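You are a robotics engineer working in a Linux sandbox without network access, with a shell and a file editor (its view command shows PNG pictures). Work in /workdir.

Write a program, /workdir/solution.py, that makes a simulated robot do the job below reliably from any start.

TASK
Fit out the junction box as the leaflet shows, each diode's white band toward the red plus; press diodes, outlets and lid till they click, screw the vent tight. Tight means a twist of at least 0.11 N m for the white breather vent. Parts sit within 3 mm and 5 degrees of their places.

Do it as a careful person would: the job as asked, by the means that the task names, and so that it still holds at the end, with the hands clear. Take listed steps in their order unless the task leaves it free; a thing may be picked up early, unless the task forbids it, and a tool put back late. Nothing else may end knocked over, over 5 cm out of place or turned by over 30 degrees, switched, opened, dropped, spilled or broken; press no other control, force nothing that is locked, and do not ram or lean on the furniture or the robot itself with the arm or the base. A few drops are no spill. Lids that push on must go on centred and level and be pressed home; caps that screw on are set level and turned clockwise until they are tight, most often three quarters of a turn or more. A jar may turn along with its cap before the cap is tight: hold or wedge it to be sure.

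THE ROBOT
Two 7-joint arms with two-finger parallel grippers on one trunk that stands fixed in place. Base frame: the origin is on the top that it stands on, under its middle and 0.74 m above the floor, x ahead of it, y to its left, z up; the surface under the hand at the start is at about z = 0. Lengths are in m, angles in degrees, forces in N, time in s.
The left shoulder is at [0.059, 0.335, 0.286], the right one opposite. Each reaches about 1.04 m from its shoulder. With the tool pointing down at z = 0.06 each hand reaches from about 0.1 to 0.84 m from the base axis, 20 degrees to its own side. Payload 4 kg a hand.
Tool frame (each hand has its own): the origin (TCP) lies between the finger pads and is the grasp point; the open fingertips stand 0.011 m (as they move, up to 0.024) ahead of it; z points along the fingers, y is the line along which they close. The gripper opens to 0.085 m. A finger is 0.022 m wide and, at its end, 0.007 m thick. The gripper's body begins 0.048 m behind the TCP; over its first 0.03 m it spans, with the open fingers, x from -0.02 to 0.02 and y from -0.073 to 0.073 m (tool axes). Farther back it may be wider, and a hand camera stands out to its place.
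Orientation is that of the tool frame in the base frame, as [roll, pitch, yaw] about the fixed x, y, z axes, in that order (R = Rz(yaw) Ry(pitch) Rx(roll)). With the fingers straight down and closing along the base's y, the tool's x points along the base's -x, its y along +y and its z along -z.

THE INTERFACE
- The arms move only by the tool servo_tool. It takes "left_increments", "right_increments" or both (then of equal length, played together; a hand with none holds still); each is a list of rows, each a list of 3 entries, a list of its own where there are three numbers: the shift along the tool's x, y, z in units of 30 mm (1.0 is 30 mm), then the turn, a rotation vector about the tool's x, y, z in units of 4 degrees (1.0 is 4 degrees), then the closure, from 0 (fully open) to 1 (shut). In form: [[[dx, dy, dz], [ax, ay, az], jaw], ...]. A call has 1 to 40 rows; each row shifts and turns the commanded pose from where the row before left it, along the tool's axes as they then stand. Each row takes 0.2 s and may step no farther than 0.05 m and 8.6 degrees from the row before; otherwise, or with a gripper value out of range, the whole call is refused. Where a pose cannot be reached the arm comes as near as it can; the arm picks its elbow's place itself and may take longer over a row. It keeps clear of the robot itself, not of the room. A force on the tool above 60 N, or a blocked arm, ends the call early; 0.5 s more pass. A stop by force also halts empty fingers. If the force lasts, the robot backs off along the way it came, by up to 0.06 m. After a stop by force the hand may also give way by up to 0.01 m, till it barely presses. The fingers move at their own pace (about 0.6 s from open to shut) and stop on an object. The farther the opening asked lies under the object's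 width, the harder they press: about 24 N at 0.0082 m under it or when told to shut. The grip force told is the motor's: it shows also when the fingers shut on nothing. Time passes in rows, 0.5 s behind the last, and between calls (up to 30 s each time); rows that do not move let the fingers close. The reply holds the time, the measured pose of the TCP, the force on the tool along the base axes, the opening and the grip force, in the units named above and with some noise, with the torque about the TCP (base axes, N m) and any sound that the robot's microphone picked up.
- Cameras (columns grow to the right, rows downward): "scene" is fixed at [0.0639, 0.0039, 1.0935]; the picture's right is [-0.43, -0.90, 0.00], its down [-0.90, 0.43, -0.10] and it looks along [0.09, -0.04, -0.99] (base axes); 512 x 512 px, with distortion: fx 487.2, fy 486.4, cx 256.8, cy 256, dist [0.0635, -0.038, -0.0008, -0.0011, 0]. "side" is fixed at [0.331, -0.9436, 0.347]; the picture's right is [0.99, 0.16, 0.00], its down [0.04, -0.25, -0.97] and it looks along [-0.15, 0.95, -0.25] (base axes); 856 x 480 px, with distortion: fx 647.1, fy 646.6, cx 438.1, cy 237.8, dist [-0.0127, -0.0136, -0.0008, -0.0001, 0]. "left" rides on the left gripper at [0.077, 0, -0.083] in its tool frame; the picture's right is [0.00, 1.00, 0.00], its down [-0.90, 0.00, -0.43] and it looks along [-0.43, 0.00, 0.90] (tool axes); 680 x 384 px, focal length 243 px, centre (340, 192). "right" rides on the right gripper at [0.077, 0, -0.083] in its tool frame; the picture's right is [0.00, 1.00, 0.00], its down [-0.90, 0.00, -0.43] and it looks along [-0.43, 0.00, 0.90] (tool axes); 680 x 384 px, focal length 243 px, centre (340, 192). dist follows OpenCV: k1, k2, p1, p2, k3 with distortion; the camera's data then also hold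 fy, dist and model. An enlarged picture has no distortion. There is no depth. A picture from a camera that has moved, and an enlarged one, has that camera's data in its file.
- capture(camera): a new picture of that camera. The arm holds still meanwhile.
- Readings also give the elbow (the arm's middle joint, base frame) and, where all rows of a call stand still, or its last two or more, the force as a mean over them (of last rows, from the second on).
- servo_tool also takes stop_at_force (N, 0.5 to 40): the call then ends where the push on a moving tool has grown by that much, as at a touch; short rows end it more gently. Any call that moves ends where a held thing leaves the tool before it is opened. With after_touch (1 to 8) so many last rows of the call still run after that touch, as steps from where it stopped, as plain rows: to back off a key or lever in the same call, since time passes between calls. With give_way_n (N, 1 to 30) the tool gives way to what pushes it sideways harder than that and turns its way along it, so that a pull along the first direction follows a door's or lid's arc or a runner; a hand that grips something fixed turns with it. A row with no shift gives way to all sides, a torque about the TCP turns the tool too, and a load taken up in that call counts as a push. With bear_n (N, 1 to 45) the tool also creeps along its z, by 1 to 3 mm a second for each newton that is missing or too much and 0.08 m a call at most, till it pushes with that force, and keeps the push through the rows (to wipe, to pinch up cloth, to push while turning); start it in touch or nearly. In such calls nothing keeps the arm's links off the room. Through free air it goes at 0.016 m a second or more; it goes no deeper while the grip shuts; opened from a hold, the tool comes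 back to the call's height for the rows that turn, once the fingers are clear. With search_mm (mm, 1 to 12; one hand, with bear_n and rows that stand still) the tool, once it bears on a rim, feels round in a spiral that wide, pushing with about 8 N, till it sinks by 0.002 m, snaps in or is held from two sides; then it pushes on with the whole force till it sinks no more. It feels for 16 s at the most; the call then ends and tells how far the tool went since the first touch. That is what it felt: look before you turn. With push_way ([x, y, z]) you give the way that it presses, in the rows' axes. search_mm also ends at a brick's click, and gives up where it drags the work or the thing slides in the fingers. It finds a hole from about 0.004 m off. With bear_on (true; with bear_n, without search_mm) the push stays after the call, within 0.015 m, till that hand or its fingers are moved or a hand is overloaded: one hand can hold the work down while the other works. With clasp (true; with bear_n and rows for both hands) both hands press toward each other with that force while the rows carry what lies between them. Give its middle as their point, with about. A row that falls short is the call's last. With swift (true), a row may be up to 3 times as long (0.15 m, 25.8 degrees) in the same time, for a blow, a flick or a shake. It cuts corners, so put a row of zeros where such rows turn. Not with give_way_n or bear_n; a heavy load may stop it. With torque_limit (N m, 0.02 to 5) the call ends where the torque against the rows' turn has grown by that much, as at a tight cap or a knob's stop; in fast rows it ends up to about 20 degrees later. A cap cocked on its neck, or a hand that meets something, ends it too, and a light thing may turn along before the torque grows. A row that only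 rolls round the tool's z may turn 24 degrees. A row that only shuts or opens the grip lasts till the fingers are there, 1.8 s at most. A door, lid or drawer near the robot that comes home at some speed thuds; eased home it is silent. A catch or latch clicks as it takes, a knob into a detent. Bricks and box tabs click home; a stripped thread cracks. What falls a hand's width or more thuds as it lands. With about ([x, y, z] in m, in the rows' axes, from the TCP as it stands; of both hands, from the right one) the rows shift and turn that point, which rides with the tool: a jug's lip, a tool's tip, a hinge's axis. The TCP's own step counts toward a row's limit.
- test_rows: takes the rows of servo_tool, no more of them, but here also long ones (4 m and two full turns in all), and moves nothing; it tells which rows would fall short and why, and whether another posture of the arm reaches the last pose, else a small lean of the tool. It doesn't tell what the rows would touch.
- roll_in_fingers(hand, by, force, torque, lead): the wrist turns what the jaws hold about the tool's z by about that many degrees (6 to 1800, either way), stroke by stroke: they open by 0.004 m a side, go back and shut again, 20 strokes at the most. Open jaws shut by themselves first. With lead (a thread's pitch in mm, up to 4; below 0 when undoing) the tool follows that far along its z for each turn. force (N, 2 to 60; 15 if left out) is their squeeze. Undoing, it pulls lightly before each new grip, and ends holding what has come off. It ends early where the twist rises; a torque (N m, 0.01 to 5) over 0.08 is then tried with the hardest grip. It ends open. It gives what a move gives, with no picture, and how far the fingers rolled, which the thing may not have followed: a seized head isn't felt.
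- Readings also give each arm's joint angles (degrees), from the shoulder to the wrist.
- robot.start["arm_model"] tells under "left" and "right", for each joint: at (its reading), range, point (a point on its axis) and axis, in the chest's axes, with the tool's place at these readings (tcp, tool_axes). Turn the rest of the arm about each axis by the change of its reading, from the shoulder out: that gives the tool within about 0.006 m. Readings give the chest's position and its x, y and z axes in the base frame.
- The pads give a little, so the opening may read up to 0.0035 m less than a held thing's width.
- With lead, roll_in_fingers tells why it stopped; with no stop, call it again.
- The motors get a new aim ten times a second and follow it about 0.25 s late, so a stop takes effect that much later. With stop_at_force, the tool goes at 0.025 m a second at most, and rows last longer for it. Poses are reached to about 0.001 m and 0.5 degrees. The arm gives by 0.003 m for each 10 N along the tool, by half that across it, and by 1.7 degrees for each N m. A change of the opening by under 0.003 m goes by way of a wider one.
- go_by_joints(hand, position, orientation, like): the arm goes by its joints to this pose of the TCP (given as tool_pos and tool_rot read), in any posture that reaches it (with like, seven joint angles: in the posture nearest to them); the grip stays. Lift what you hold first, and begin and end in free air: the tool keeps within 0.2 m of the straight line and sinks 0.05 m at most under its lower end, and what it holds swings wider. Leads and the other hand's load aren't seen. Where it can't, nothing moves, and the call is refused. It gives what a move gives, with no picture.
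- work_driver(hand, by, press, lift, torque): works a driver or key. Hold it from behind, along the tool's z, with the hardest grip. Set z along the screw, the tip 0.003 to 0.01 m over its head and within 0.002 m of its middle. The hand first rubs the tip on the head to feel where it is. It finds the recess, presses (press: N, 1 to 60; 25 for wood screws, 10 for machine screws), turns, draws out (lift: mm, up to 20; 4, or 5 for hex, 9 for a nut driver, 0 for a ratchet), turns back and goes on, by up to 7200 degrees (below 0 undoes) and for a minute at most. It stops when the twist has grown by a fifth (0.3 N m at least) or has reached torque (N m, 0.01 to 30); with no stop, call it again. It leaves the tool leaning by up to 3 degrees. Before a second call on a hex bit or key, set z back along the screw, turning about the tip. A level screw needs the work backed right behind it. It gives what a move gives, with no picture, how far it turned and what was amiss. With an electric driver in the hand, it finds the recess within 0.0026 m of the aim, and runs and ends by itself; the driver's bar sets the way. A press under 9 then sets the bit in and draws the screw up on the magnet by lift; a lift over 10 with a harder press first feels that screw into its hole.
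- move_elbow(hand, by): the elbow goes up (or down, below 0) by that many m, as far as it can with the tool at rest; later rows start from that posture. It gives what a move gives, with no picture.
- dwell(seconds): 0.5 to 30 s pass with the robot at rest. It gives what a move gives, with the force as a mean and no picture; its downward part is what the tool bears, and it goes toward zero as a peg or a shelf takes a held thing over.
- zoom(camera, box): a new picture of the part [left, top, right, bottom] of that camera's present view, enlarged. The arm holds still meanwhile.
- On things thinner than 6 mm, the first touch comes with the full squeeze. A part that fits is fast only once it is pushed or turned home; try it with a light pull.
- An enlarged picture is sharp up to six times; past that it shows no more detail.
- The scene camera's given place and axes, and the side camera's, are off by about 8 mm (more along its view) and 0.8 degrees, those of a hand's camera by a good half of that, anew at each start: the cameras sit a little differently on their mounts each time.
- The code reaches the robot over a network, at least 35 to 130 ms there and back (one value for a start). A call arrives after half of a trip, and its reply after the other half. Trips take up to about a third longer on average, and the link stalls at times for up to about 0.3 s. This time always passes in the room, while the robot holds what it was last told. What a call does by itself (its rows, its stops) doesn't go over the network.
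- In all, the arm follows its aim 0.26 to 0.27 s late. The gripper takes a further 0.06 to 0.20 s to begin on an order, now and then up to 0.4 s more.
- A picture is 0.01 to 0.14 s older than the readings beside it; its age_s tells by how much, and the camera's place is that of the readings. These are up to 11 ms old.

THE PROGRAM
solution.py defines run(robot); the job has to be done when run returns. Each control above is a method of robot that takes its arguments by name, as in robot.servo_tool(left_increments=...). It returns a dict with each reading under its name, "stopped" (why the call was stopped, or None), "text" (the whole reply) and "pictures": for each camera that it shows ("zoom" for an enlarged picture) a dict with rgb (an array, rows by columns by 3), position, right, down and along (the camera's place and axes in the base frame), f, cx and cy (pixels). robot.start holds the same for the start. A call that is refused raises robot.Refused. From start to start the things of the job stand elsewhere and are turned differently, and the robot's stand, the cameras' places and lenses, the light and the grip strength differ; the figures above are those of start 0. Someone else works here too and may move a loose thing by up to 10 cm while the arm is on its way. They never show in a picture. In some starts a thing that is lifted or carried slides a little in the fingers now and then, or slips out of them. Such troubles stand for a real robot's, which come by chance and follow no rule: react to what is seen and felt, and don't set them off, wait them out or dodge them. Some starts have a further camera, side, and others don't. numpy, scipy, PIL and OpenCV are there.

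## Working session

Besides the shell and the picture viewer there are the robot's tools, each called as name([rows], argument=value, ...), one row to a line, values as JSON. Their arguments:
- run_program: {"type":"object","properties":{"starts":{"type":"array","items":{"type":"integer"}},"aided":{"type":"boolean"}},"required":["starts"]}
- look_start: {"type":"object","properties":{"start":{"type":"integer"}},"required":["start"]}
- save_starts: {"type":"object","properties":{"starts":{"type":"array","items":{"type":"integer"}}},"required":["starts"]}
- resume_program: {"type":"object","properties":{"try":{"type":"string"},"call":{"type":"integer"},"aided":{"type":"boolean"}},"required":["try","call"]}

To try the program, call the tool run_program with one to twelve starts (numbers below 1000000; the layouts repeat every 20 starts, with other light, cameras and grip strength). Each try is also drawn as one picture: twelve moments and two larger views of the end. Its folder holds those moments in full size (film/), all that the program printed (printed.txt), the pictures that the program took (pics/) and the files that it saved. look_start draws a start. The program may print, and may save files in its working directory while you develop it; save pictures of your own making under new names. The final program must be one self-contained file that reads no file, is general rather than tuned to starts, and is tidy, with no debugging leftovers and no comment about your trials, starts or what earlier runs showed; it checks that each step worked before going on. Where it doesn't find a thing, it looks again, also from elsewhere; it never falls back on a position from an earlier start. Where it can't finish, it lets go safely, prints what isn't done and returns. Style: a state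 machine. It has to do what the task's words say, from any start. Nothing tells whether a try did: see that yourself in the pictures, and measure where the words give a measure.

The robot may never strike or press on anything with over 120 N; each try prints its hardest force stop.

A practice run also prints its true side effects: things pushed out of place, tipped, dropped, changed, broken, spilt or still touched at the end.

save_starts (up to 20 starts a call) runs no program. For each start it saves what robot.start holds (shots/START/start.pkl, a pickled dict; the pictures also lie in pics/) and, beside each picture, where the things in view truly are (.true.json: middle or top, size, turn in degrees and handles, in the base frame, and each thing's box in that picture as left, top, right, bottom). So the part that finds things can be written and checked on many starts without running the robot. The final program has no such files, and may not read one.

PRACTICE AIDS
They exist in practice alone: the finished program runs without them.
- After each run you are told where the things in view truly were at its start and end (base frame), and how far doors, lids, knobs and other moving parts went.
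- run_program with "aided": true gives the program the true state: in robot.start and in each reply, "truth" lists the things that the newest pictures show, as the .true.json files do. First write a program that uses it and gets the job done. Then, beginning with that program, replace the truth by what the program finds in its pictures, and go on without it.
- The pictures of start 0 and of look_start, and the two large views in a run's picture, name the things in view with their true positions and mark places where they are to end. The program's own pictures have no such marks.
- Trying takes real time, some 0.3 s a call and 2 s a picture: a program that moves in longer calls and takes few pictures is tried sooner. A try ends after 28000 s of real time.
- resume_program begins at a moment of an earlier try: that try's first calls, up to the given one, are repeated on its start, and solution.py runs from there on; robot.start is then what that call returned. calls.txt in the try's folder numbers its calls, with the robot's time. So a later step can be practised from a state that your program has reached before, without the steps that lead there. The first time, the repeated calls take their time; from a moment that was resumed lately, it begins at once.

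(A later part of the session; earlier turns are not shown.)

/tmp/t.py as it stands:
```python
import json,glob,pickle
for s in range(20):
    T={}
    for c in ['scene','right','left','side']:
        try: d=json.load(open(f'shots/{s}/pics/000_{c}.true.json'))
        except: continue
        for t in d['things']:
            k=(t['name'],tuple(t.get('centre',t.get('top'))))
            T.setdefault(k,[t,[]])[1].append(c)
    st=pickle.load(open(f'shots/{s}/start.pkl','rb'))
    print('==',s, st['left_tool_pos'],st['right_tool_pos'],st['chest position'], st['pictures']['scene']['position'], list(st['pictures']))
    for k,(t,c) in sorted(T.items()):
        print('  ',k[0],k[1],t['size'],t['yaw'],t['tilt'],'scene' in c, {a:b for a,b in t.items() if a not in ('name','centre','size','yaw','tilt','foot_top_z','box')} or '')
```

View /workdir/view/scenes0.jpg

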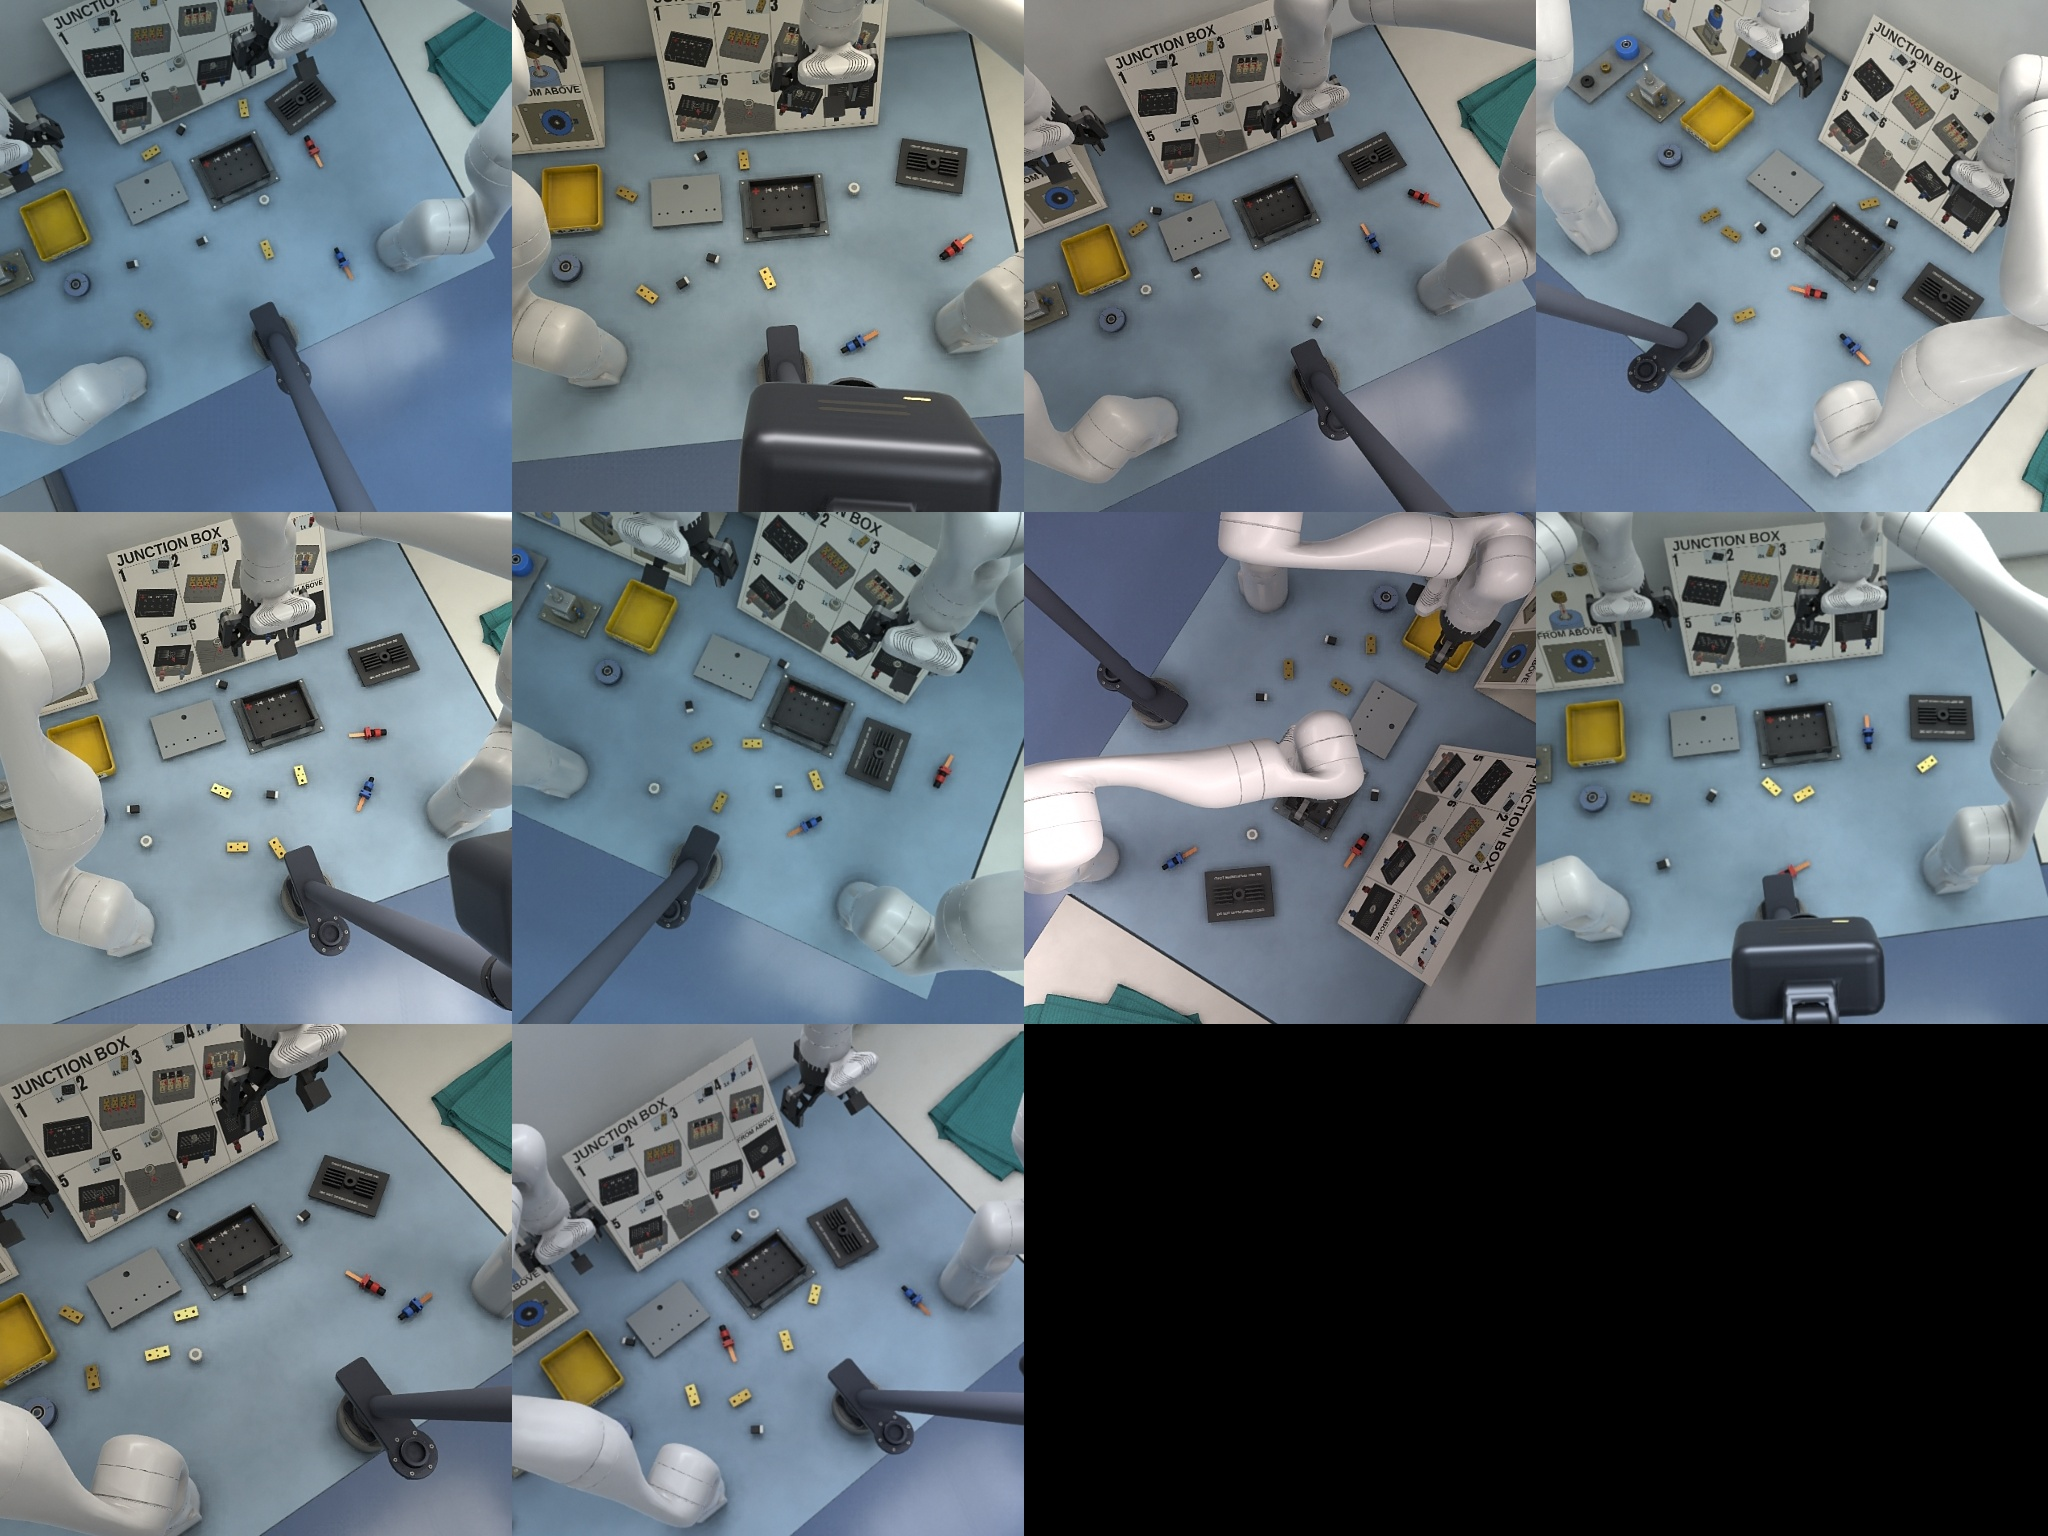

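View /workdir/view/scenes1.jpg

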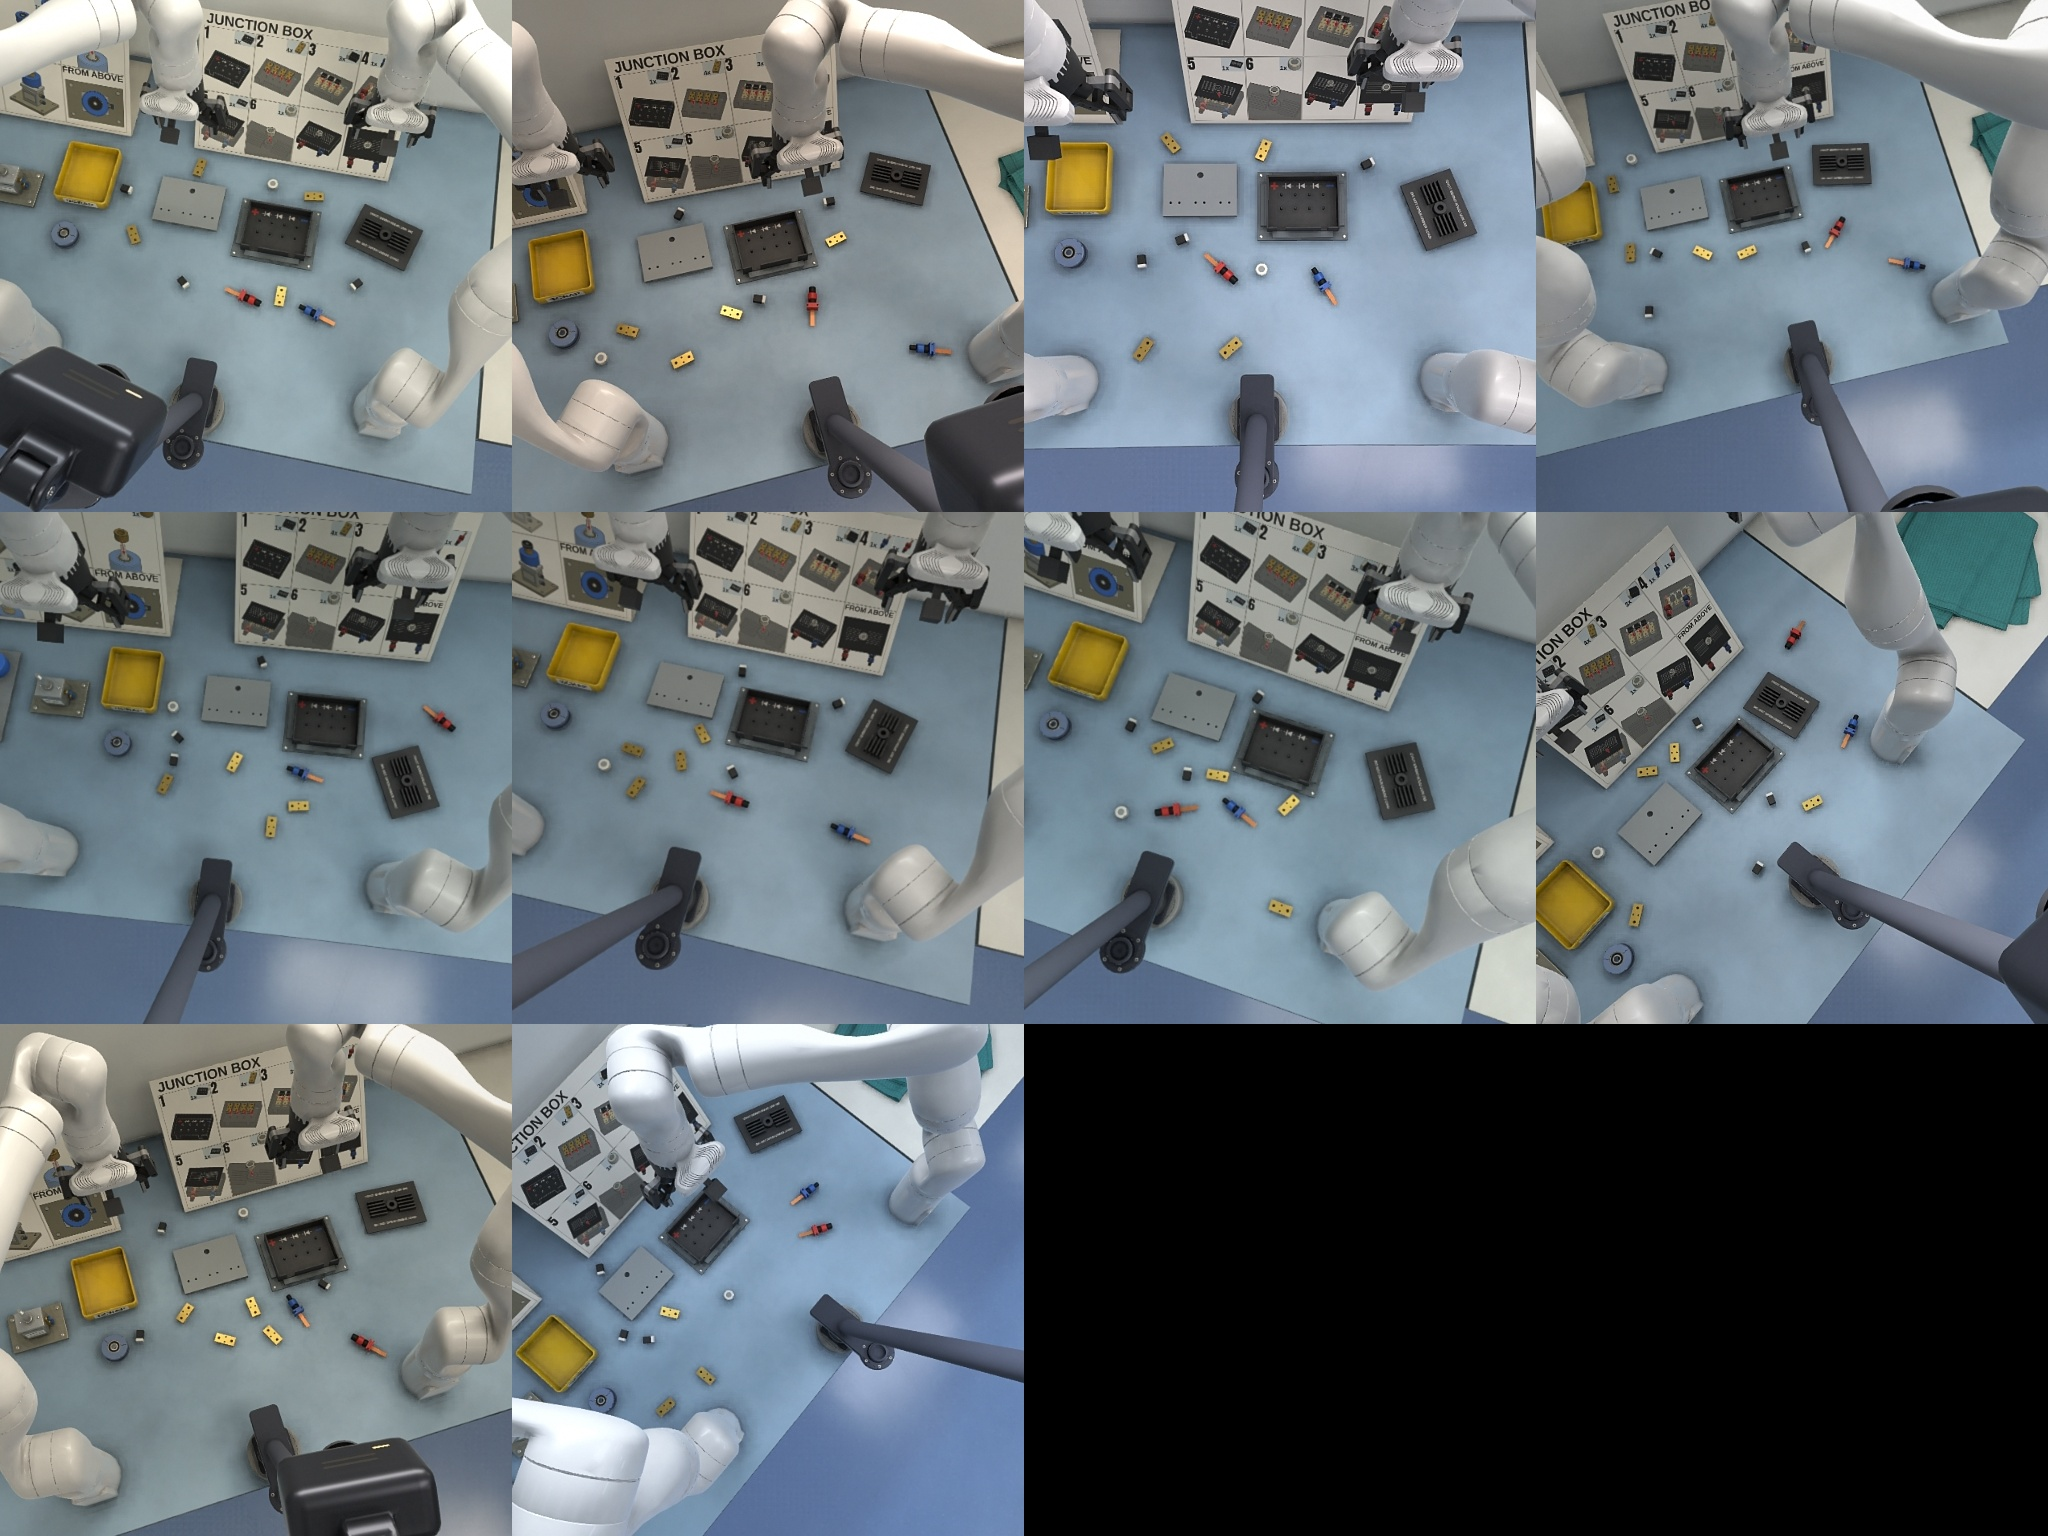

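```bash
cd /workdir; python3 /tmp/t.py | tail -n +137| grep -E "==|bypass|block" | sed -e 's/\[0.0[0-9]*, 0.0[0-9]*, 0.0[0-9]*\]//; s/ 0 True//' | cut -c1-70 | sed -e 's/brass terminal //; s/bypass //' | paste - - - - - - - - | sed -e 's/\[[^\t]*//'; python3 /tmp/t.py | grep " 90 True"
```

```text
== 8 	   block (0.278, 0.233, 0.005)  -17.0 	   block (0.3, 0.343, 0.005)  72.0 	   block (0.315, 0.157, 0.005)  164.0 	   block (0.42, 0.325, 0.005)  -60.0 	   diode (0.3, 0.057, 0.01)  63.0 	   diode (0.364, -0.122, 0.01)  -79.0 	   diode (0.496, 0.078, 0.01)  31.0 
== 9 	   block (0.151, 0.169, 0.005)  -7.0 	   block (0.187, 0.028, 0.005)  69.0 	   block (0.212, 0.238, 0.005)  -108.0 	   block (0.228, -0.078, 0.005)  37.0 	   diode (0.083, 0.18, 0.01)  53.0 	   diode (0.379, 0.274, 0.007)  -138.0 90 True 	   diode (0.429, -0.03, 0.01)  104.0 
== 10 	   block (0.245, -0.112, 0.005)  91.0 	   block (0.317, 0.207, 0.005)  -58.0 	   block (0.474, -0.142, 0.005)  -171.0 	   block (0.495, 0.108, 0.005)  82.0 	   diode (0.235, 0.083, 0.01)  51.0 	   diode (0.297, -0.256, 0.01)  -42.0 	   diode (0.412, 0.245, 0.01)  82.0 
== 11 	   block (0.187, 0.233, 0.005)  13.0 	   block (0.256, 0.126, 0.005)  149.0 	   block (0.269, 0.325, 0.005)  151.0 	   block (0.358, -0.113, 0.005)  14.0 	   diode (0.268, 0.068, 0.01)  68.0 	   diode (0.442, -0.122, 0.01)  -93.0 	   diode (0.488, 0.185, 0.01)  142.0 
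== 12 	   block (0.115, 0.206, 0.005)  -123.0 	   block (0.116, 0.051, 0.005)  41.0 	   block (0.486, -0.008, 0.005)  -113.0 	   block (0.5, 0.167, 0.005)  129.0 	   diode (0.273, 0.213, 0.01)  7.0 	   diode (0.314, 0.141, 0.01)  111.0 	   diode (0.456, -0.203, 0.01)  115.0 
== 13 	   block (0.26, 0.075, 0.005)  11.0 	   block (0.281, 0.169, 0.005)  -39.0 	   block (0.316, 0.321, 0.005)  -98.0 	   block (0.484, 0.337, 0.005)  94.0 	   diode (0.178, 0.3, 0.01)  -11.0 	   diode (0.241, -0.053, 0.01)  10.0 	   diode (0.302, 0.267, 0.01)  -128.0 
== 14 	   block (0.152, -0.09, 0.005)  -91.0 	   block (0.2, -0.14, 0.005)  -173.0 	   block (0.215, 0.133, 0.005)  72.0 	   block (0.276, -0.001, 0.005)  70.0 	   diode (0.267, 0.122, 0.01)  178.0 	   diode (0.315, 0.122, 0.01)  -128.0 	   diode (0.5, -0.034, 0.01)  30.0 
== 15 	   block (0.184, 0.144, 0.005)  72.0 	   block (0.256, 0.077, 0.005)  112.0 	   block (0.257, 0.175, 0.005)  174.0 	   block (0.321, 0.052, 0.005)  -50.0 	   diode (0.255, -0.027, 0.01)  -140.0 	   diode (0.448, -0.2, 0.01)  126.0 	   diode (0.476, 0.008, 0.01)  -173.0 
== 16 	   block (0.054, -0.216, 0.005)  -1.0 	   block (0.233, -0.172, 0.005)  -118.0 	   block (0.245, -0.028, 0.005)  8.0 	   block (0.266, 0.09, 0.005)  -138.0 	   diode (0.229, 0.025, 0.01)  -169.0 	   diode (0.285, 0.158, 0.01)  176.0 	   diode (0.415, -0.051, 0.01)  162.0 
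== 17 	   block (0.102, -0.118, 0.005)  -24.0 	   block (0.22, 0.266, 0.005)  -149.0 	   block (0.389, -0.015, 0.005)  45.0 	   block (0.403, 0.05, 0.005)  137.0 	   diode (0.101, 0.051, 0.01)  99.0 	   diode (0.172, -0.069, 0.01)  152.0 	   diode (0.394, -0.092, 0.01)  -20.0 
== 18 	   block (0.222, -0.068, 0.005)  116.0 	   block (0.241, 0.026, 0.005)  -32.0 	   block (0.291, -0.048, 0.005)  -85.0 	   block (0.319, 0.089, 0.005)  -140.0 	   diode (0.295, -0.205, 0.007)  38.0 90 True 	   diode (0.298, 0.187, 0.01)  -18.0 	   diode (0.515, 0.086, 0.01)  -28.0 
== 19 	   block (0.157, 0.263, 0.005)  -89.0 	   block (0.178, 0.367, 0.005)  -7.0 	   block (0.308, 0.212, 0.005)  117.0 	   block (0.48, -0.09, 0.005)  45.0 	   diode (0.302, 0.285, 0.01)  47.0 	   diode (0.349, 0.313, 0.01)  -65.0 	   diode (0.488, 0.239, 0.01)  -36.0 
   bypass diode (0.379, 0.274, 0.007) [0.023, 0.014, 0.019] -138.0 90 True 
   bypass diode (0.295, -0.205, 0.007) [0.023, 0.014, 0.019] 38.0 90 True 
```

```bash
cd /workdir; cat > dev/lib0.py <<'E'
import time, pickle
import numpy as np, cv2
from scipy.spatial.transform import Rotation as Rot

def down(yaw=0.0, lean=0.0):
    """yaw 0: camera on the robot's side, fingers closing along base y. lean about tool y."""
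    return (Rot.from_euler('z', yaw, degrees=True).as_matrix() @ np.diag([-1., 1, -1])
            @ Rot.from_euler('y', lean, degrees=True).as_matrix())

class Rig:
    def __init__(s, robot):
        s.r = robot; s.last = robot.start; s.jaw = {'left': 0., 'right': 0.}; s.log = []
    def pose(s, h):
        return np.array(s.last[h+'_tool_pos']), Rot.from_euler('xyz', s.last[h+'_tool_rot'], degrees=True).as_matrix()
    def rows(s, p0, R0, p, R, jaw, step=0.04, turn=8.):
        rv = Rot.from_matrix(R0.T@R).as_rotvec()
        n = int(max(1, np.ceil(np.linalg.norm(p-p0)/step), np.ceil(np.degrees(np.linalg.norm(rv))/turn)))
        out = []
        for i in range(n):
            Ri = R0@Rot.from_rotvec(rv*i/n).as_matrix()
            out.append([(Ri.T@(p-p0)/n/0.03).tolist(), (np.degrees(rv)/n/4).tolist(), jaw])
        return out
    def move(s, h, p=None, R=None, jaw=None, step=0.04, turn=8., still=0, **kw):
        p0, R0 = s.pose(h)
        p = p0 if p is None else np.array(p, float); R = R0 if R is None else R
        if jaw is not None: s.jaw[h] = jaw
        rows = s.rows(p0, R0, p, R, s.jaw[h], step, turn) + [[[0,0,0],[0,0,0],s.jaw[h]]]*still
        t = time.time()
        for i in range(0, len(rows), 40):
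            s.last = s.r.servo_tool(**{h+'_increments': rows[i:i+40]}, **kw)
            if s.last['stopped']: break
        q, Q = s.pose(h)
        print('move', h, np.round(p, 4), 'err', np.round((q-p)*1000, 1), np.round(np.degrees(Rot.from_matrix(Q@R.T).as_rotvec()), 2), 'F', s.last[h+'_ft_force'], 'w', s.last[h+'_gripper_width'], s.last[h+'_gripper_force'], s.last['stopped'], 't', s.last['time'], 'rt %.1f' % (time.time()-t), s.last[h+'_joint angles'])
        return s.last
    def keep(s, tag, rep, h=None):
        for k, v in rep['pictures'].items():
            d = dict(v); d['rgb'] = cv2.imencode('.png', np.asarray(v['rgb'])[:, :, ::-1])[1]
            d['tag'] = tag; d['cam'] = k; d['truth'] = rep.get('truth')
            d['read'] = {a: b for a, b in rep.items() if a not in ('pictures', 'truth')}
            s.log.append(d)
    def cap(s, cam, tag):
        s.last = s.r.capture(camera=cam); s.keep(tag, s.last); return s.last
    def zoom(s, cam, box, tag):
        rep = s.r.zoom(camera=cam, box=[int(b) for b in box]); s.keep(tag, rep); return rep
    def zoom_at(s, h, X, k, tag):
        p, R = s.pose(h)
        c = p+R@np.array([0.077, 0, -0.083])
        v = R.T@(np.array(X)-c)
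        z = v@np.array([-0.43, 0, 0.903]); u = 340+242.6*v[1]/z; w = 192+242.6*(v@np.array([-0.903, 0, -0.43]))/z
        a, b = 340/k, 192/k
        u = np.clip(u, a, 680-a); w = np.clip(w, b, 384-b)
        return s.zoom(h, [u-a, w-b, u+a, w+b], tag)
    def save(s, name='log.pkl'):
        pickle.dump(s.log, open(name, 'wb'))
E
cat > dev/e1.py <<'E'
def run(robot):
    g = Rig(robot)
    print(robot.start.keys())
    print(robot.start.get('truth'))
    rep = g.move('left', [0.3, 0.45, 0.3], down())
    print(rep['text']); print(rep.keys(), rep['pictures'].keys())
    rep = g.move('right', [0.40, -0.08, 0.25], down(0, 25))
    g.cap('right', 'leaf')
    rep = g.zoom('right', [170, 96, 510, 288], 'z')
    print(rep['text']); print(rep.keys(), {k: (v.shape if k == 'rgb' else v) for k, v in rep['pictures']['zoom'].items()})
    rep = g.zoom('right', [300, 150, 364, 214], 'z')
    print({k: (v.shape if k == 'rgb' else v) for k, v in rep['pictures']['zoom'].items()})
    rep = g.move('right', [0.40, -0.08, 0.25], down(0, -30))
    g.cap('right', 'leaf')
    for x, z in ((0.65, 0.175), (0.58, 0.06)):
        for y in (0.075, -0.028, -0.132, -0.235):
            g.zoom_at('right', [x, y, z], 3.5, 'leafz')
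    g.move('right', [0.40, -0.08, 0.10], down(0, 0))
    g.cap('right', 'box')
    g.zoom_at('right', [0.378, -0.08, 0.01], 2, 'boxz')
    g.save()
E
cat dev/lib0.py dev/e1.py > solution.py
```

```text
(no output)
```

run_program(starts=[0], aided=true)

```text
start 0: the program crashed; ended at 4 s after 5 calls; force stops 0; side effects: none; picture: runs/003_start0/film.png
truly, at the start (base frame, m): brass terminal block middle [0.181, -0.068, 0.005], turned 87.0 degrees; brass terminal block middle [0.493, 0.075, 0.005], turned 7.0 degrees; brass terminal block middle [0.157, 0.243, 0.005], turned 107.0 degrees; brass terminal block middle [0.498, -0.159, 0.005], turned -107.0 degrees; bypass diode middle [0.259, 0.055, 0.01], turned 89.0 degrees; bypass diode middle [0.512, -0.01, 0.01], turned 124.0 degrees; bypass diode middle [0.278, 0.215, 0.01], turned 79.0 degrees; red cable outlet middle [0.338, -0.26, 0.01], turned 92.0 degrees; blue cable outlet middle [0.08, -0.208, 0.01], turned 92.0 degrees; finned lid middle [0.456, -0.283, 0.011], turned 102.0 degrees; white breather vent middle [0.284, -0.109, 0.01], turned -91.0 degrees; scrap tray middle [0.428, 0.33, 0.015], turned -90.0 degrees; diode board middle [0.408, 0.11, 0.006], turned -90.0 degrees; worn wheel middle [0.288, 0.34, 0.013], turned -90.0 degrees; roller leaflet middle [0.637, 0.48, 0.133], turned -90.0 degrees; junction box housing middle [0.378, -0.08, 0.021], turned -90.0 degrees
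truly, at the end (base frame, m): brass terminal block middle [0.181, -0.068, 0.005], turned 87.0 degrees; brass terminal block middle [0.493, 0.075, 0.005], turned 7.0 degrees; brass terminal block middle [0.157, 0.243, 0.005], turned 107.0 degrees; brass terminal block middle [0.498, -0.159, 0.005], turned -107.0 degrees; bypass diode middle [0.259, 0.055, 0.01], turned 89.0 degrees; bypass diode middle [0.512, -0.01, 0.01], turned 124.0 degrees; bypass diode middle [0.278, 0.215, 0.01], turned 79.0 degrees; red cable outlet middle [0.338, -0.26, 0.01], turned 92.0 degrees; blue cable outlet middle [0.08, -0.208, 0.01], turned 92.0 degrees; finned lid middle [0.456, -0.283, 0.011], turned 102.0 degrees; white breather vent middle [0.284, -0.109, 0.01], turned -91.0 degrees; junction box housing middle [0.378, -0.08, 0.021], turned -90.0 degrees; junction box leaflet middle [0.637, -0.08, 0.133], turned -90.0 degrees; worn wheel middle [0.288, 0.34, 0.013], turned -90.0 degrees; diode board middle [0.408, 0.11, 0.006], turned -90.0 degrees; scrap tray middle [0.428, 0.33, 0.015], turned -90.0 degrees
5.0, 28.8, -109.1, 110.7, 27.4, 80.3, 168.7]
left_elbow: [-0.0042, 0.519, 0.6577]
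right_tool_pos: [0.4169, -0.1943, 0.346]
right_tool_rot: [179.9, 0.0, -180.0]
right_ft_force: [0.0, 0.5, -0.2]
right_moment: [0.0, 0.01, 0.02]
right_gripper_width: 0.0853
right_gripper_force: 0.1
right_joint angles: [-23.7, 18.0, -60.2, 87.2, 15.6, 83.8, 143.0]
right_elbow: [0.1688, -0.3891, 0.6864]
left joints allow a turn about the tool's z of: [50.0, -360.0]
chest position: [-0.0002, -0.0, 0.2858]
chest axes: [[1.0, 0.0001, 0.0], [-0.0001, 1.0, 0.0], [0.0, 0.0, 1.0]]
dict_keys(['stopped', 'text', 'time', 'left_tool_pos', 'left_tool_rot', 'left_ft_force', 'left_moment', 'left_gripper_width', 'left_gripper_force', 'left_joint angles', 'left_elbow', 'right_tool_pos', 'right_tool_rot', 'right_ft_force', 'right_moment', 'right_gripper_width', 'right_gripper_force', 'right_joint angles', 'right_elbow', "left joints allow a turn about the tool's z of", 'chest position', 'chest axes', 'truth', 'pictures']) dict_keys([])
move right [ 0.4  -0.08  0.25] err [0.  0.7 0.2] [-0.36  0.   -0.03] F [0.0, -0.2, -0.2] w 0.0853 0.1 None t 4.1 rt 0.7 [1.9, 44.3, -52.9, 73.5, 15.0, 94.0, 128.0]
2.00 times; it has an f, cx and cy of its own
dict_keys(['stopped', 'text', '2.00 times; it has an f, cx and cy of its own', 'truth', 'pictures']) {'position': array([ 0.3651, -0.0787,  0.3574]), 'right': array([ 0.0019,  1.    , -0.0021]), 'down': array([ 1.    , -0.002 ,  0.0066]), 'along': array([ 0.0066, -0.0021, -1.    ]), 'f': 485.2, 'cx': 340.0, 'cy': 192.0, 'age_s': 0.043, 'rgb': (384, 680, 3)}
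{'position': array([ 0.3652, -0.0791,  0.3577]), 'right': array([ 0.0021,  1.    , -0.0012]), 'down': array([ 1.    , -0.0021,  0.0075]), 'along': array([ 0.0075, -0.0013, -1.    ]), 'f': 1455.6, 'cx': 388.0, 'cy': 252.0, 'age_s': 0.053, 'rgb': (384, 680, 3)}
Traceback (most recent call last):
  File "solution.py", line 67, in run
    rep = g.move('right', [0.40, -0.08, 0.25], down(0, -30))
  File "solution.py", line 24, in move
    p0, R0 = s.pose(h)
             ~~~~~~^^^
  File "solution.py", line 14, in pose
    return np.array(s.last[h+'_tool_pos']), Rot.from_euler('xyz', s.last[h+'_tool_rot'], degrees=True).as_matrix()
                    ~~~~~~^^^^^^^^^^^^^^^
KeyError: 'right_tool_pos'
```

```bash
cd /workdir; sed -i "s/s.last = s.r.capture(camera=cam); s.keep(tag, s.last); return s.last/rep = s.r.capture(camera=cam); s.keep(tag, rep); return rep/; s/for a, b in rep.items() if a not in/for a, b in s.last.items() if a not in/; s/still=0/still=3/" dev/lib0.py; head -c 5000 runs/003_start0/printed.txt; ls -la runs/003_start0 runs/003_start0/*/; cat runs/003_start0/calls.txt
cat > dev/e1.py <<'E'
def run(robot):
    g = Rig(robot)
    rep = g.move('left', [0.3, 0.45, 0.3], down())
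    rep = g.move('right', [0.42, -0.08, 0.25], down(0, -30))
    g.cap('right', 'leaf')
    for x, z in ((0.665, 0.175), (0.59, 0.06)):
        for y in (0.075, -0.028, -0.132, -0.235):
            g.zoom_at('right', [x, y, z], 4, 'leafz')
    g.move('right', [0.40, -0.08, 0.10], down(0, 0))
    g.cap('right', 'box')
    g.zoom_at('right', [0.378, -0.08, 0.01], 2, 'boxz')
    g.save()
E
cat dev/lib0.py dev/e1.py > solution.py
```

```text
dict_keys(['stopped', 'text', 'time', 'left_tool_pos', 'left_tool_rot', 'left_ft_force', 'left_moment', 'left_gripper_width', 'left_gripper_force', 'left_joint angles', 'left_elbow', 'right_tool_pos', 'right_tool_rot', 'right_ft_force', 'right_moment', 'right_gripper_width', 'right_gripper_force', 'right_joint angles', 'right_elbow', 'chest position', 'chest axes', 'truth', 'pictures', 'arm_model'])
[{'name': 'brass terminal block', 'centre': [0.181, -0.068, 0.005], 'size': [0.018, 0.04, 0.01], 'yaw': 87.0, 'tilt': 0, 'foot_top_z': [0.0, 0.01]}, {'name': 'brass terminal block', 'centre': [0.493, 0.075, 0.005], 'size': [0.018, 0.04, 0.01], 'yaw': 7.0, 'tilt': 0, 'foot_top_z': [0.0, 0.01]}, {'name': 'brass terminal block', 'centre': [0.157, 0.243, 0.005], 'size': [0.018, 0.04, 0.01], 'yaw': 107.0, 'tilt': 0, 'foot_top_z': [0.0, 0.01]}, {'name': 'brass terminal block', 'centre': [0.498, -0.159, 0.005], 'size': [0.018, 0.04, 0.01], 'yaw': -107.0, 'tilt': 0, 'foot_top_z': [0.0, 0.01]}, {'name': 'bypass diode', 'centre': [0.259, 0.055, 0.01], 'size': [0.023, 0.014, 0.019], 'yaw': 89.0, 'tilt': 0, 'foot_top_z': [0.0, 0.019]}, {'name': 'bypass diode', 'centre': [0.512, -0.01, 0.01], 'size': [0.023, 0.014, 0.019], 'yaw': 124.0, 'tilt': 0, 'foot_top_z': [0.0, 0.019]}, {'name': 'bypass diode', 'centre': [0.278, 0.215, 0.01], 'size': [0.023, 0.014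, 0.019], 'yaw': 79.0, 'tilt': 0, 'foot_top_z': [0.0, 0.019]}, {'name': 'red cable outlet', 'centre': [0.338, -0.26, 0.01], 'size': [0.022, 0.078, 0.02], 'yaw': 92.0, 'tilt': 0, 'foot_top_z': [0.0, 0.02]}, {'name': 'blue cable outlet', 'centre': [0.08, -0.208, 0.01], 'size': [0.022, 0.078, 0.02], 'yaw': 92.0, 'tilt': 0, 'foot_top_z': [0.0, 0.02]}, {'name': 'finned lid', 'centre': [0.456, -0.283, 0.011], 'size': [0.132, 0.1, 0.022], 'yaw': 102.0, 'tilt': 0, 'foot_top_z': [0.0, 0.022]}, {'name': 'white breather vent', 'centre': [0.284, -0.109, 0.01], 'size': [0.022, 0.022, 0.019], 'yaw': -91.0, 'tilt': 0, 'foot_top_z': [0.0, 0.019]}, {'name': 'scrap tray', 'centre': [0.428, 0.33, 0.015], 'size': [0.11, 0.13, 0.03], 'yaw': -90.0, 'tilt': 0, 'foot_top_z': [0.0, 0.03]}, {'name': 'diode board', 'centre': [0.408, 0.11, 0.006], 'size': [0.136, 0.1, 0.012], 'yaw': -90.0, 'tilt': 0, 'foot_top_z': [0.0, 0.012]}, {'name': 'worn wheel', 'centre': [0.288, 0.34, 0.013], 'size': [0.052, 0.049, 0.026], 'yaw': -90.0, 'tilt': 0, 'foot_top_z': [0.0, 0.026]}, {'name': 'roller leaflet', 'centre': [0.637, 0.48, 0.133], 'size': [0.42, 0.193, 0.265], 'yaw': -90.0, 'tilt': 0, 'foot_top_z': [0.0, 0.265]}, {'name': 'junction box housing', 'centre': [0.378, -0.08, 0.021], 'size': [0.132, 0.1, 0.03], 'yaw': -90.0, 'tilt': 0, 'foot_top_z': [0.006, 0.036]}]
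move left [0.3  0.45 0.3 ] err [ 0.7 -0.4 -0.3] [-0.2 -0.4 -0. ] F [0.6, 0.5, 0.4] w 0.085 0.0 None t 2.7 rt 1.4 [-105.0, 28.8, -109.1, 110.7, 27.4, 80.3, 168.7]
time: 2.7
left_tool_pos: [0.3007, 0.4496, 0.2997]
left_tool_rot: [-179.8, 0.4, 180.0]
left_ft_force: [0.6, 0.5, 0.4]
left_moment: [-0.05, 0.01, 0.0]
left_gripper_width: 0.085
left_gripper_force: 0.0
left_joint angles: [-105.0, 28.8, -109.1, 110.7, 27.4, 80.3, 168.7]
left_elbow: [-0.0042, 0.519, 0.6577]
right_tool_pos: [0.4169, -0.1943, 0.346]
right_tool_rot: [179.9, 0.0, -180.0]
right_ft_force: [0.0, 0.5, -0.2]
right_moment: [0.0, 0.01, 0.02]
right_gripper_width: 0.0853
right_gripper_force: 0.1
right_joint angles: [-23.7, 18.0, -60.2, 87.2, 15.6, 83.8, 143.0]
right_elbow: [0.1688, -0.3891, 0.6864]
left joints allow a turn about the tool's z of: [50.0, -360.0]
chest position: [-0.0002, -0.0, 0.2858]
chest axes: [[1.0, 0.0001, 0.0], [-0.0001, 1.0, 0.0], [0.0, 0.0, 1.0]]
dict_keys(['stopped', 'text', 'time', 'left_tool_pos', 'left_tool_rot', 'left_ft_force', 'left_moment', 'left_gripper_width', 'left_gripper_force', 'left_joint angles', 'left_elbow', 'right_tool_pos', 'right_tool_rot', 'right_ft_force', 'right_moment', 'right_gripper_width', 'right_gripper_force', 'right_joint angles', 'right_elbow', "left joints allow a turn about the tool's z of", 'chest position', 'chest axes', 'truth', 'pictures']) dict_keys([])
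move right [ 0.4  -0.08  0.25] err [0.  0.7 0.2] [-0.36  0.   -0.03] F [0.0, -0.2, -0.2] w 0.0853 0.1 None t 4.1 rt 0.7 [1.9, 44.3, -52.9, 73.5, 15.0, 94.0, 128.0]
2.00 times; it has an f, cx and cy of its own
dict_keys(['stopped', 'text', '2.00 times; it has an f, cx and cy of its own', 'truth', 'pictures']) {'position': array([ 0.3651, -0.0787,  0.3574]), 'right': array([ 0.0019,  1.    , -0.0021]), 'down': array([ 1.    , -0.002 ,  0.0066]), 'along': array([ 0.0066, -0.0021, -1.    ]), 'f': 485.2, 'cx': 340.0, 'cy': 192.0, 'age_s': 0.043, 'rgb': (384, 680, 3)}
{'position': array([ 0.3652, -0.0791,  0.3577]), 'right': array([ 0.0021,  1.    , -0.0012]), 'down': array([ 1.    , -0.0021,  0.0075]), 'along': array([ 0.0075, -0.0013, -1.    ]), 'f': 1455.6, 'cx': 388.0, 'cy': 252.0, 'age_s': 0.053, 'rgb': (384, 680, 3)}
Traceback (most recent call last):
total 784
drwxr-xr-x 4 agent agent   4096 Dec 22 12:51 .
drwxr-xr-x 3 agent agent   4096 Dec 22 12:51 ..
-rw-r--r-- 1 agent agent     80 Jan  1  1970 calls.txt
drwxr-xr-x 2 agent agent   4096 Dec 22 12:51 film
-rw-r--r-- 1 agent agent 769664 Jan  1  1970 film.png
drwxr-xr-x 2 agent agent   4096 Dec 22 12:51 pics
-rw-r--r-- 1 agent agent   5589 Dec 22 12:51 printed.txt
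-rw-r--r-- 1 agent agent   4009 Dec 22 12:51 solution.py

runs/003_start0/film/:
total 2288
drwxr-xr-x 2 agent agent   4096 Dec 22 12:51 .
drwxr-xr-x 4 agent agent   4096 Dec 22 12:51 ..
-rw-r--r-- 1 agent agent 192555 Jan  1  1970 00_0s.png
-rw-r--r-- 1 agent agent 192555 Jan  1  1970 01_0s.png
-rw-r--r-- 1 agent agent 192555 Jan  1  1970 02_0s.png
-rw-r--r-- 1 agent agent 192555 Jan  1  1970 03_0s.png
-rw-r--r-- 1 agent agent 192555 Jan  1  1970 04_0s.png
-rw-r--r-- 1 agent agent 192555 Jan  1  1970 05_0s.png
-rw-r--r-- 1 agent agent 189425 Jan  1  1970 06_4s.png
-rw-r--r-- 1 agent agent 189425 Jan  1  1970 07_4s.png
-rw-r--r-- 1 agent agent 189425 Jan  1  1970 08_4s.png
-rw-r--r-- 1 agent agent 189425 Jan  1  1970 09_4s.png
-rw-r--r-- 1 agent agent 189425 Jan  1  1970 10_4s.png
-rw-r--r-- 1 agent agent 189425 Jan  1  1970 11_4s.png

runs/003_start0/pics/:
total 2320
drwxr-xr-x 2 agent agent   4096 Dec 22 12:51 .
drwxr-xr-x 4 agent agent   4096 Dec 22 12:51 ..
-rw-r--r-- 1 agent agent    195 Jan  1  1970 000_left.json
-rw-r--r-- 1 agent agent 341329 Jan  1  1970 000_left.png
-rw-r--r-- 1 agent agent    196 Jan  1  1970 000_right.json
-rw-r--r-- 1 agent agent 319721 Jan  1  1970 000_right.png
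-rw-r--r-- 1 agent agent    278 Jan  1  1970 000_scene.json
-rw-r--r-- 1 agent agent 335182 Jan  1  1970 000_scene.png
-rw-r--r-- 1 agent agent    275 Jan  1  1970 000_side.json
-rw-r--r-- 1 agent agent 488671 Jan  1  1970 000_side.png
-rw-r--r-- 1 agent agent    192 Jan  1  1970 003_right.json
-rw-r--r-- 1 agent agent 293153 Jan  1  1970 003_right.png
-rw-r--r-- 1 agent agent    191 Jan  1  1970 004_zoom.json
-rw-r--r-- 1 agent agent 281825 Jan  1  1970 004_zoom.png
-rw-r--r-- 1 agent agent    193 Jan  1  1970 005_zoom.json
-rw-r--r-- 1 agent agent 264653 Jan  1  1970 005_zoom.png
1 2.7 s servo_tool
2 4.1 s servo_tool
3 4.2 s capture
4 4.3 s zoom
5 4.4 s zoom
```

run_program(starts=[0], aided=true)

```text
start 0: the program ran to its end; ended at 9 s after 14 calls; force stops 0; side effects: none; picture: runs/004_start0/film.png
truly, at the start (base frame, m): brass terminal block middle [0.181, -0.068, 0.005], turned 87.0 degrees; brass terminal block middle [0.493, 0.075, 0.005], turned 7.0 degrees; brass terminal block middle [0.157, 0.243, 0.005], turned 107.0 degrees; brass terminal block middle [0.498, -0.159, 0.005], turned -107.0 degrees; bypass diode middle [0.259, 0.055, 0.01], turned 89.0 degrees; bypass diode middle [0.512, -0.01, 0.01], turned 124.0 degrees; bypass diode middle [0.278, 0.215, 0.01], turned 79.0 degrees; red cable outlet middle [0.338, -0.26, 0.01], turned 92.0 degrees; blue cable outlet middle [0.08, -0.208, 0.01], turned 92.0 degrees; finned lid middle [0.456, -0.283, 0.011], turned 102.0 degrees; white breather vent middle [0.284, -0.109, 0.01], turned -91.0 degrees; scrap tray middle [0.428, 0.33, 0.015], turned -90.0 degrees; diode board middle [0.408, 0.11, 0.006], turned -90.0 degrees; worn wheel middle [0.288, 0.34,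 0.013], turned -90.0 degrees; roller leaflet middle [0.637, 0.48, 0.133], turned -90.0 degrees; junction box housing middle [0.378, -0.08, 0.021], turned -90.0 degrees
truly, at the end (base frame, m): brass terminal block middle [0.181, -0.068, 0.005], turned 87.0 degrees; brass terminal block middle [0.493, 0.075, 0.005], turned 7.0 degrees; brass terminal block middle [0.157, 0.243, 0.005], turned 107.0 degrees; brass terminal block middle [0.498, -0.159, 0.005], turned -107.0 degrees; bypass diode middle [0.259, 0.055, 0.01], turned 89.0 degrees; bypass diode middle [0.512, -0.01, 0.01], turned 124.0 degrees; bypass diode middle [0.278, 0.215, 0.01], turned 79.0 degrees; red cable outlet middle [0.338, -0.26, 0.01], turned 92.0 degrees; blue cable outlet middle [0.08, -0.208, 0.01], turned 92.0 degrees; finned lid middle [0.456, -0.283, 0.011], turned 102.0 degrees; white breather vent middle [0.284, -0.109, 0.01], turned -91.0 degrees; junction box housing middle [0.378, -0.08, 0.021], turned -90.0 degrees; diode board middle [0.408, 0.11, 0.006], turned -90.0 degrees; junction box leaflet middle [0.637, -0.08, 0.133], turned -90.0 degrees; worn wheel middle [0.288, 0.34, 0.013], turned -90.0 degrees; scrap tray middle [0.428, 0.33, 0.015], turned -90.0 degrees
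move left [0.3  0.45 0.3 ] err [ 1.   0.  -0.7] [-0.  0. -0.] F [-0.5, -0.3, -1.0] w 0.085 0.0 None t 3.3 rt 2.2 [-104.6, 28.5, -108.4, 110.5, 27.3, 80.4, 168.8]
move right [ 0.42 -0.08  0.25] err [-0.1 -0.1  0.5] [ 0.  -0.   0.1] F [0.0, -0.3, -0.3] w 0.0853 0.0 None t 5.6 rt 1.2 [13.7, 13.5, -43.7, 115.1, 48.5, 47.3, 93.3]
move right [ 0.4  -0.08  0.1 ] err [-0.4  1.4 -0.7] [-0.1  0.  -0.2] F [0.1, -1.0, 0.4] w 0.0853 0.0 None t 8.6 rt 1.2 [6.9, 39.6, -44.8, 106.9, 36.7, 49.0, 109.4]
```

```bash
cd /workdir; ls runs/004_start0 runs/004_start0/pics; cat > dev/mos.py <<'E'
import sys,cv2,numpy as np,glob
def mosaic(ims,cols,out,flip=False,labels=None):
    h=max(i.shape[0] for i in ims); w=max(i.shape[1] for i in ims)
    rows=-(-len(ims)//cols); M=np.zeros((rows*h,cols*w,3),np.uint8)
    for k,i in enumerate(ims):
        if i.ndim==2: i=cv2.cvtColor(i,cv2.COLOR_GRAY2BGR)
        if flip: i=i[::-1,::-1]
        i=np.ascontiguousarray(i).copy()
        if labels: cv2.putText(i,str(labels[k]),(3,14),0,0.5,(0,255,255),1)
        M[k//cols*h:k//cols*h+i.shape[0],k%cols*w:k%cols*w+i.shape[1]]=i
    cv2.imwrite(out,M)
if __name__=='__main__':
    out,cols,flip=sys.argv[1],int(sys.argv[2]),int(sys.argv[3])
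    mosaic([cv2.imread(f) for f in sys.argv[4:]],cols,out,flip,[f.split('/')[-1][:-4] for f in sys.argv[4:]])
E
python3 dev/mos.py view/a.png 2 1 runs/004_start0/pics/00[4-9]_zoom.png runs/004_start0/pics/01[01]_zoom.png;  python3 dev/mos.py view/b.png 2 1 runs/004_start0/pics/003_right.png runs/004_start0/pics/01[34]*.png
```

```text
runs/004_start0:
calls.txt
film
film.png
log.pkl
pics
printed.txt
solution.py

runs/004_start0/pics:
000_left.json
000_left.png
000_right.json
000_right.png
000_scene.json
000_scene.png
000_side.json
000_side.png
004_right.json
004_right.png
005_zoom.json
005_zoom.png
006_zoom.json
006_zoom.png
007_zoom.json
007_zoom.png
008_zoom.json
008_zoom.png
009_zoom.json
009_zoom.png
010_zoom.json
010_zoom.png
011_zoom.json
011_zoom.png
012_zoom.json
012_zoom.png
014_right.json
014_right.png
015_zoom.json
015_zoom.png[ WARN:0@0.008] global loadsave.cpp:275 findDecoder imread_('runs/004_start0/pics/003_right.png'): can't open/read file: check file path/integrity
Traceback (most recent call last):
  File "/workdir/dev/mos.py", line 14, in <module>
    mosaic([cv2.imread(f) for f in sys.argv[4:]],cols,out,flip,[f.split('/')[-1][:-4] for f in sys.argv[4:]])
    ~~~~~~^^^^^^^^^^^^^^^^^^^^^^^^^^^^^^^^^^^^^^^^^^^^^^^^^^^^^^^^^^^^^^^^^^^^^^^^^^^^^^^^^^^^^^^^^^^^^^^^^^^
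  File "/workdir/dev/mos.py", line 3, in mosaic
    h=max(i.shape[0] for i in ims); w=max(i.shape[1] for i in ims)
  File "/workdir/dev/mos.py", line 3, in <genexpr>
    h=max(i.shape[0] for i in ims); w=max(i.shape[1] for i in ims)
          ^^^^^^^
AttributeError: 'NoneType' object has no attribute 'shape'
```

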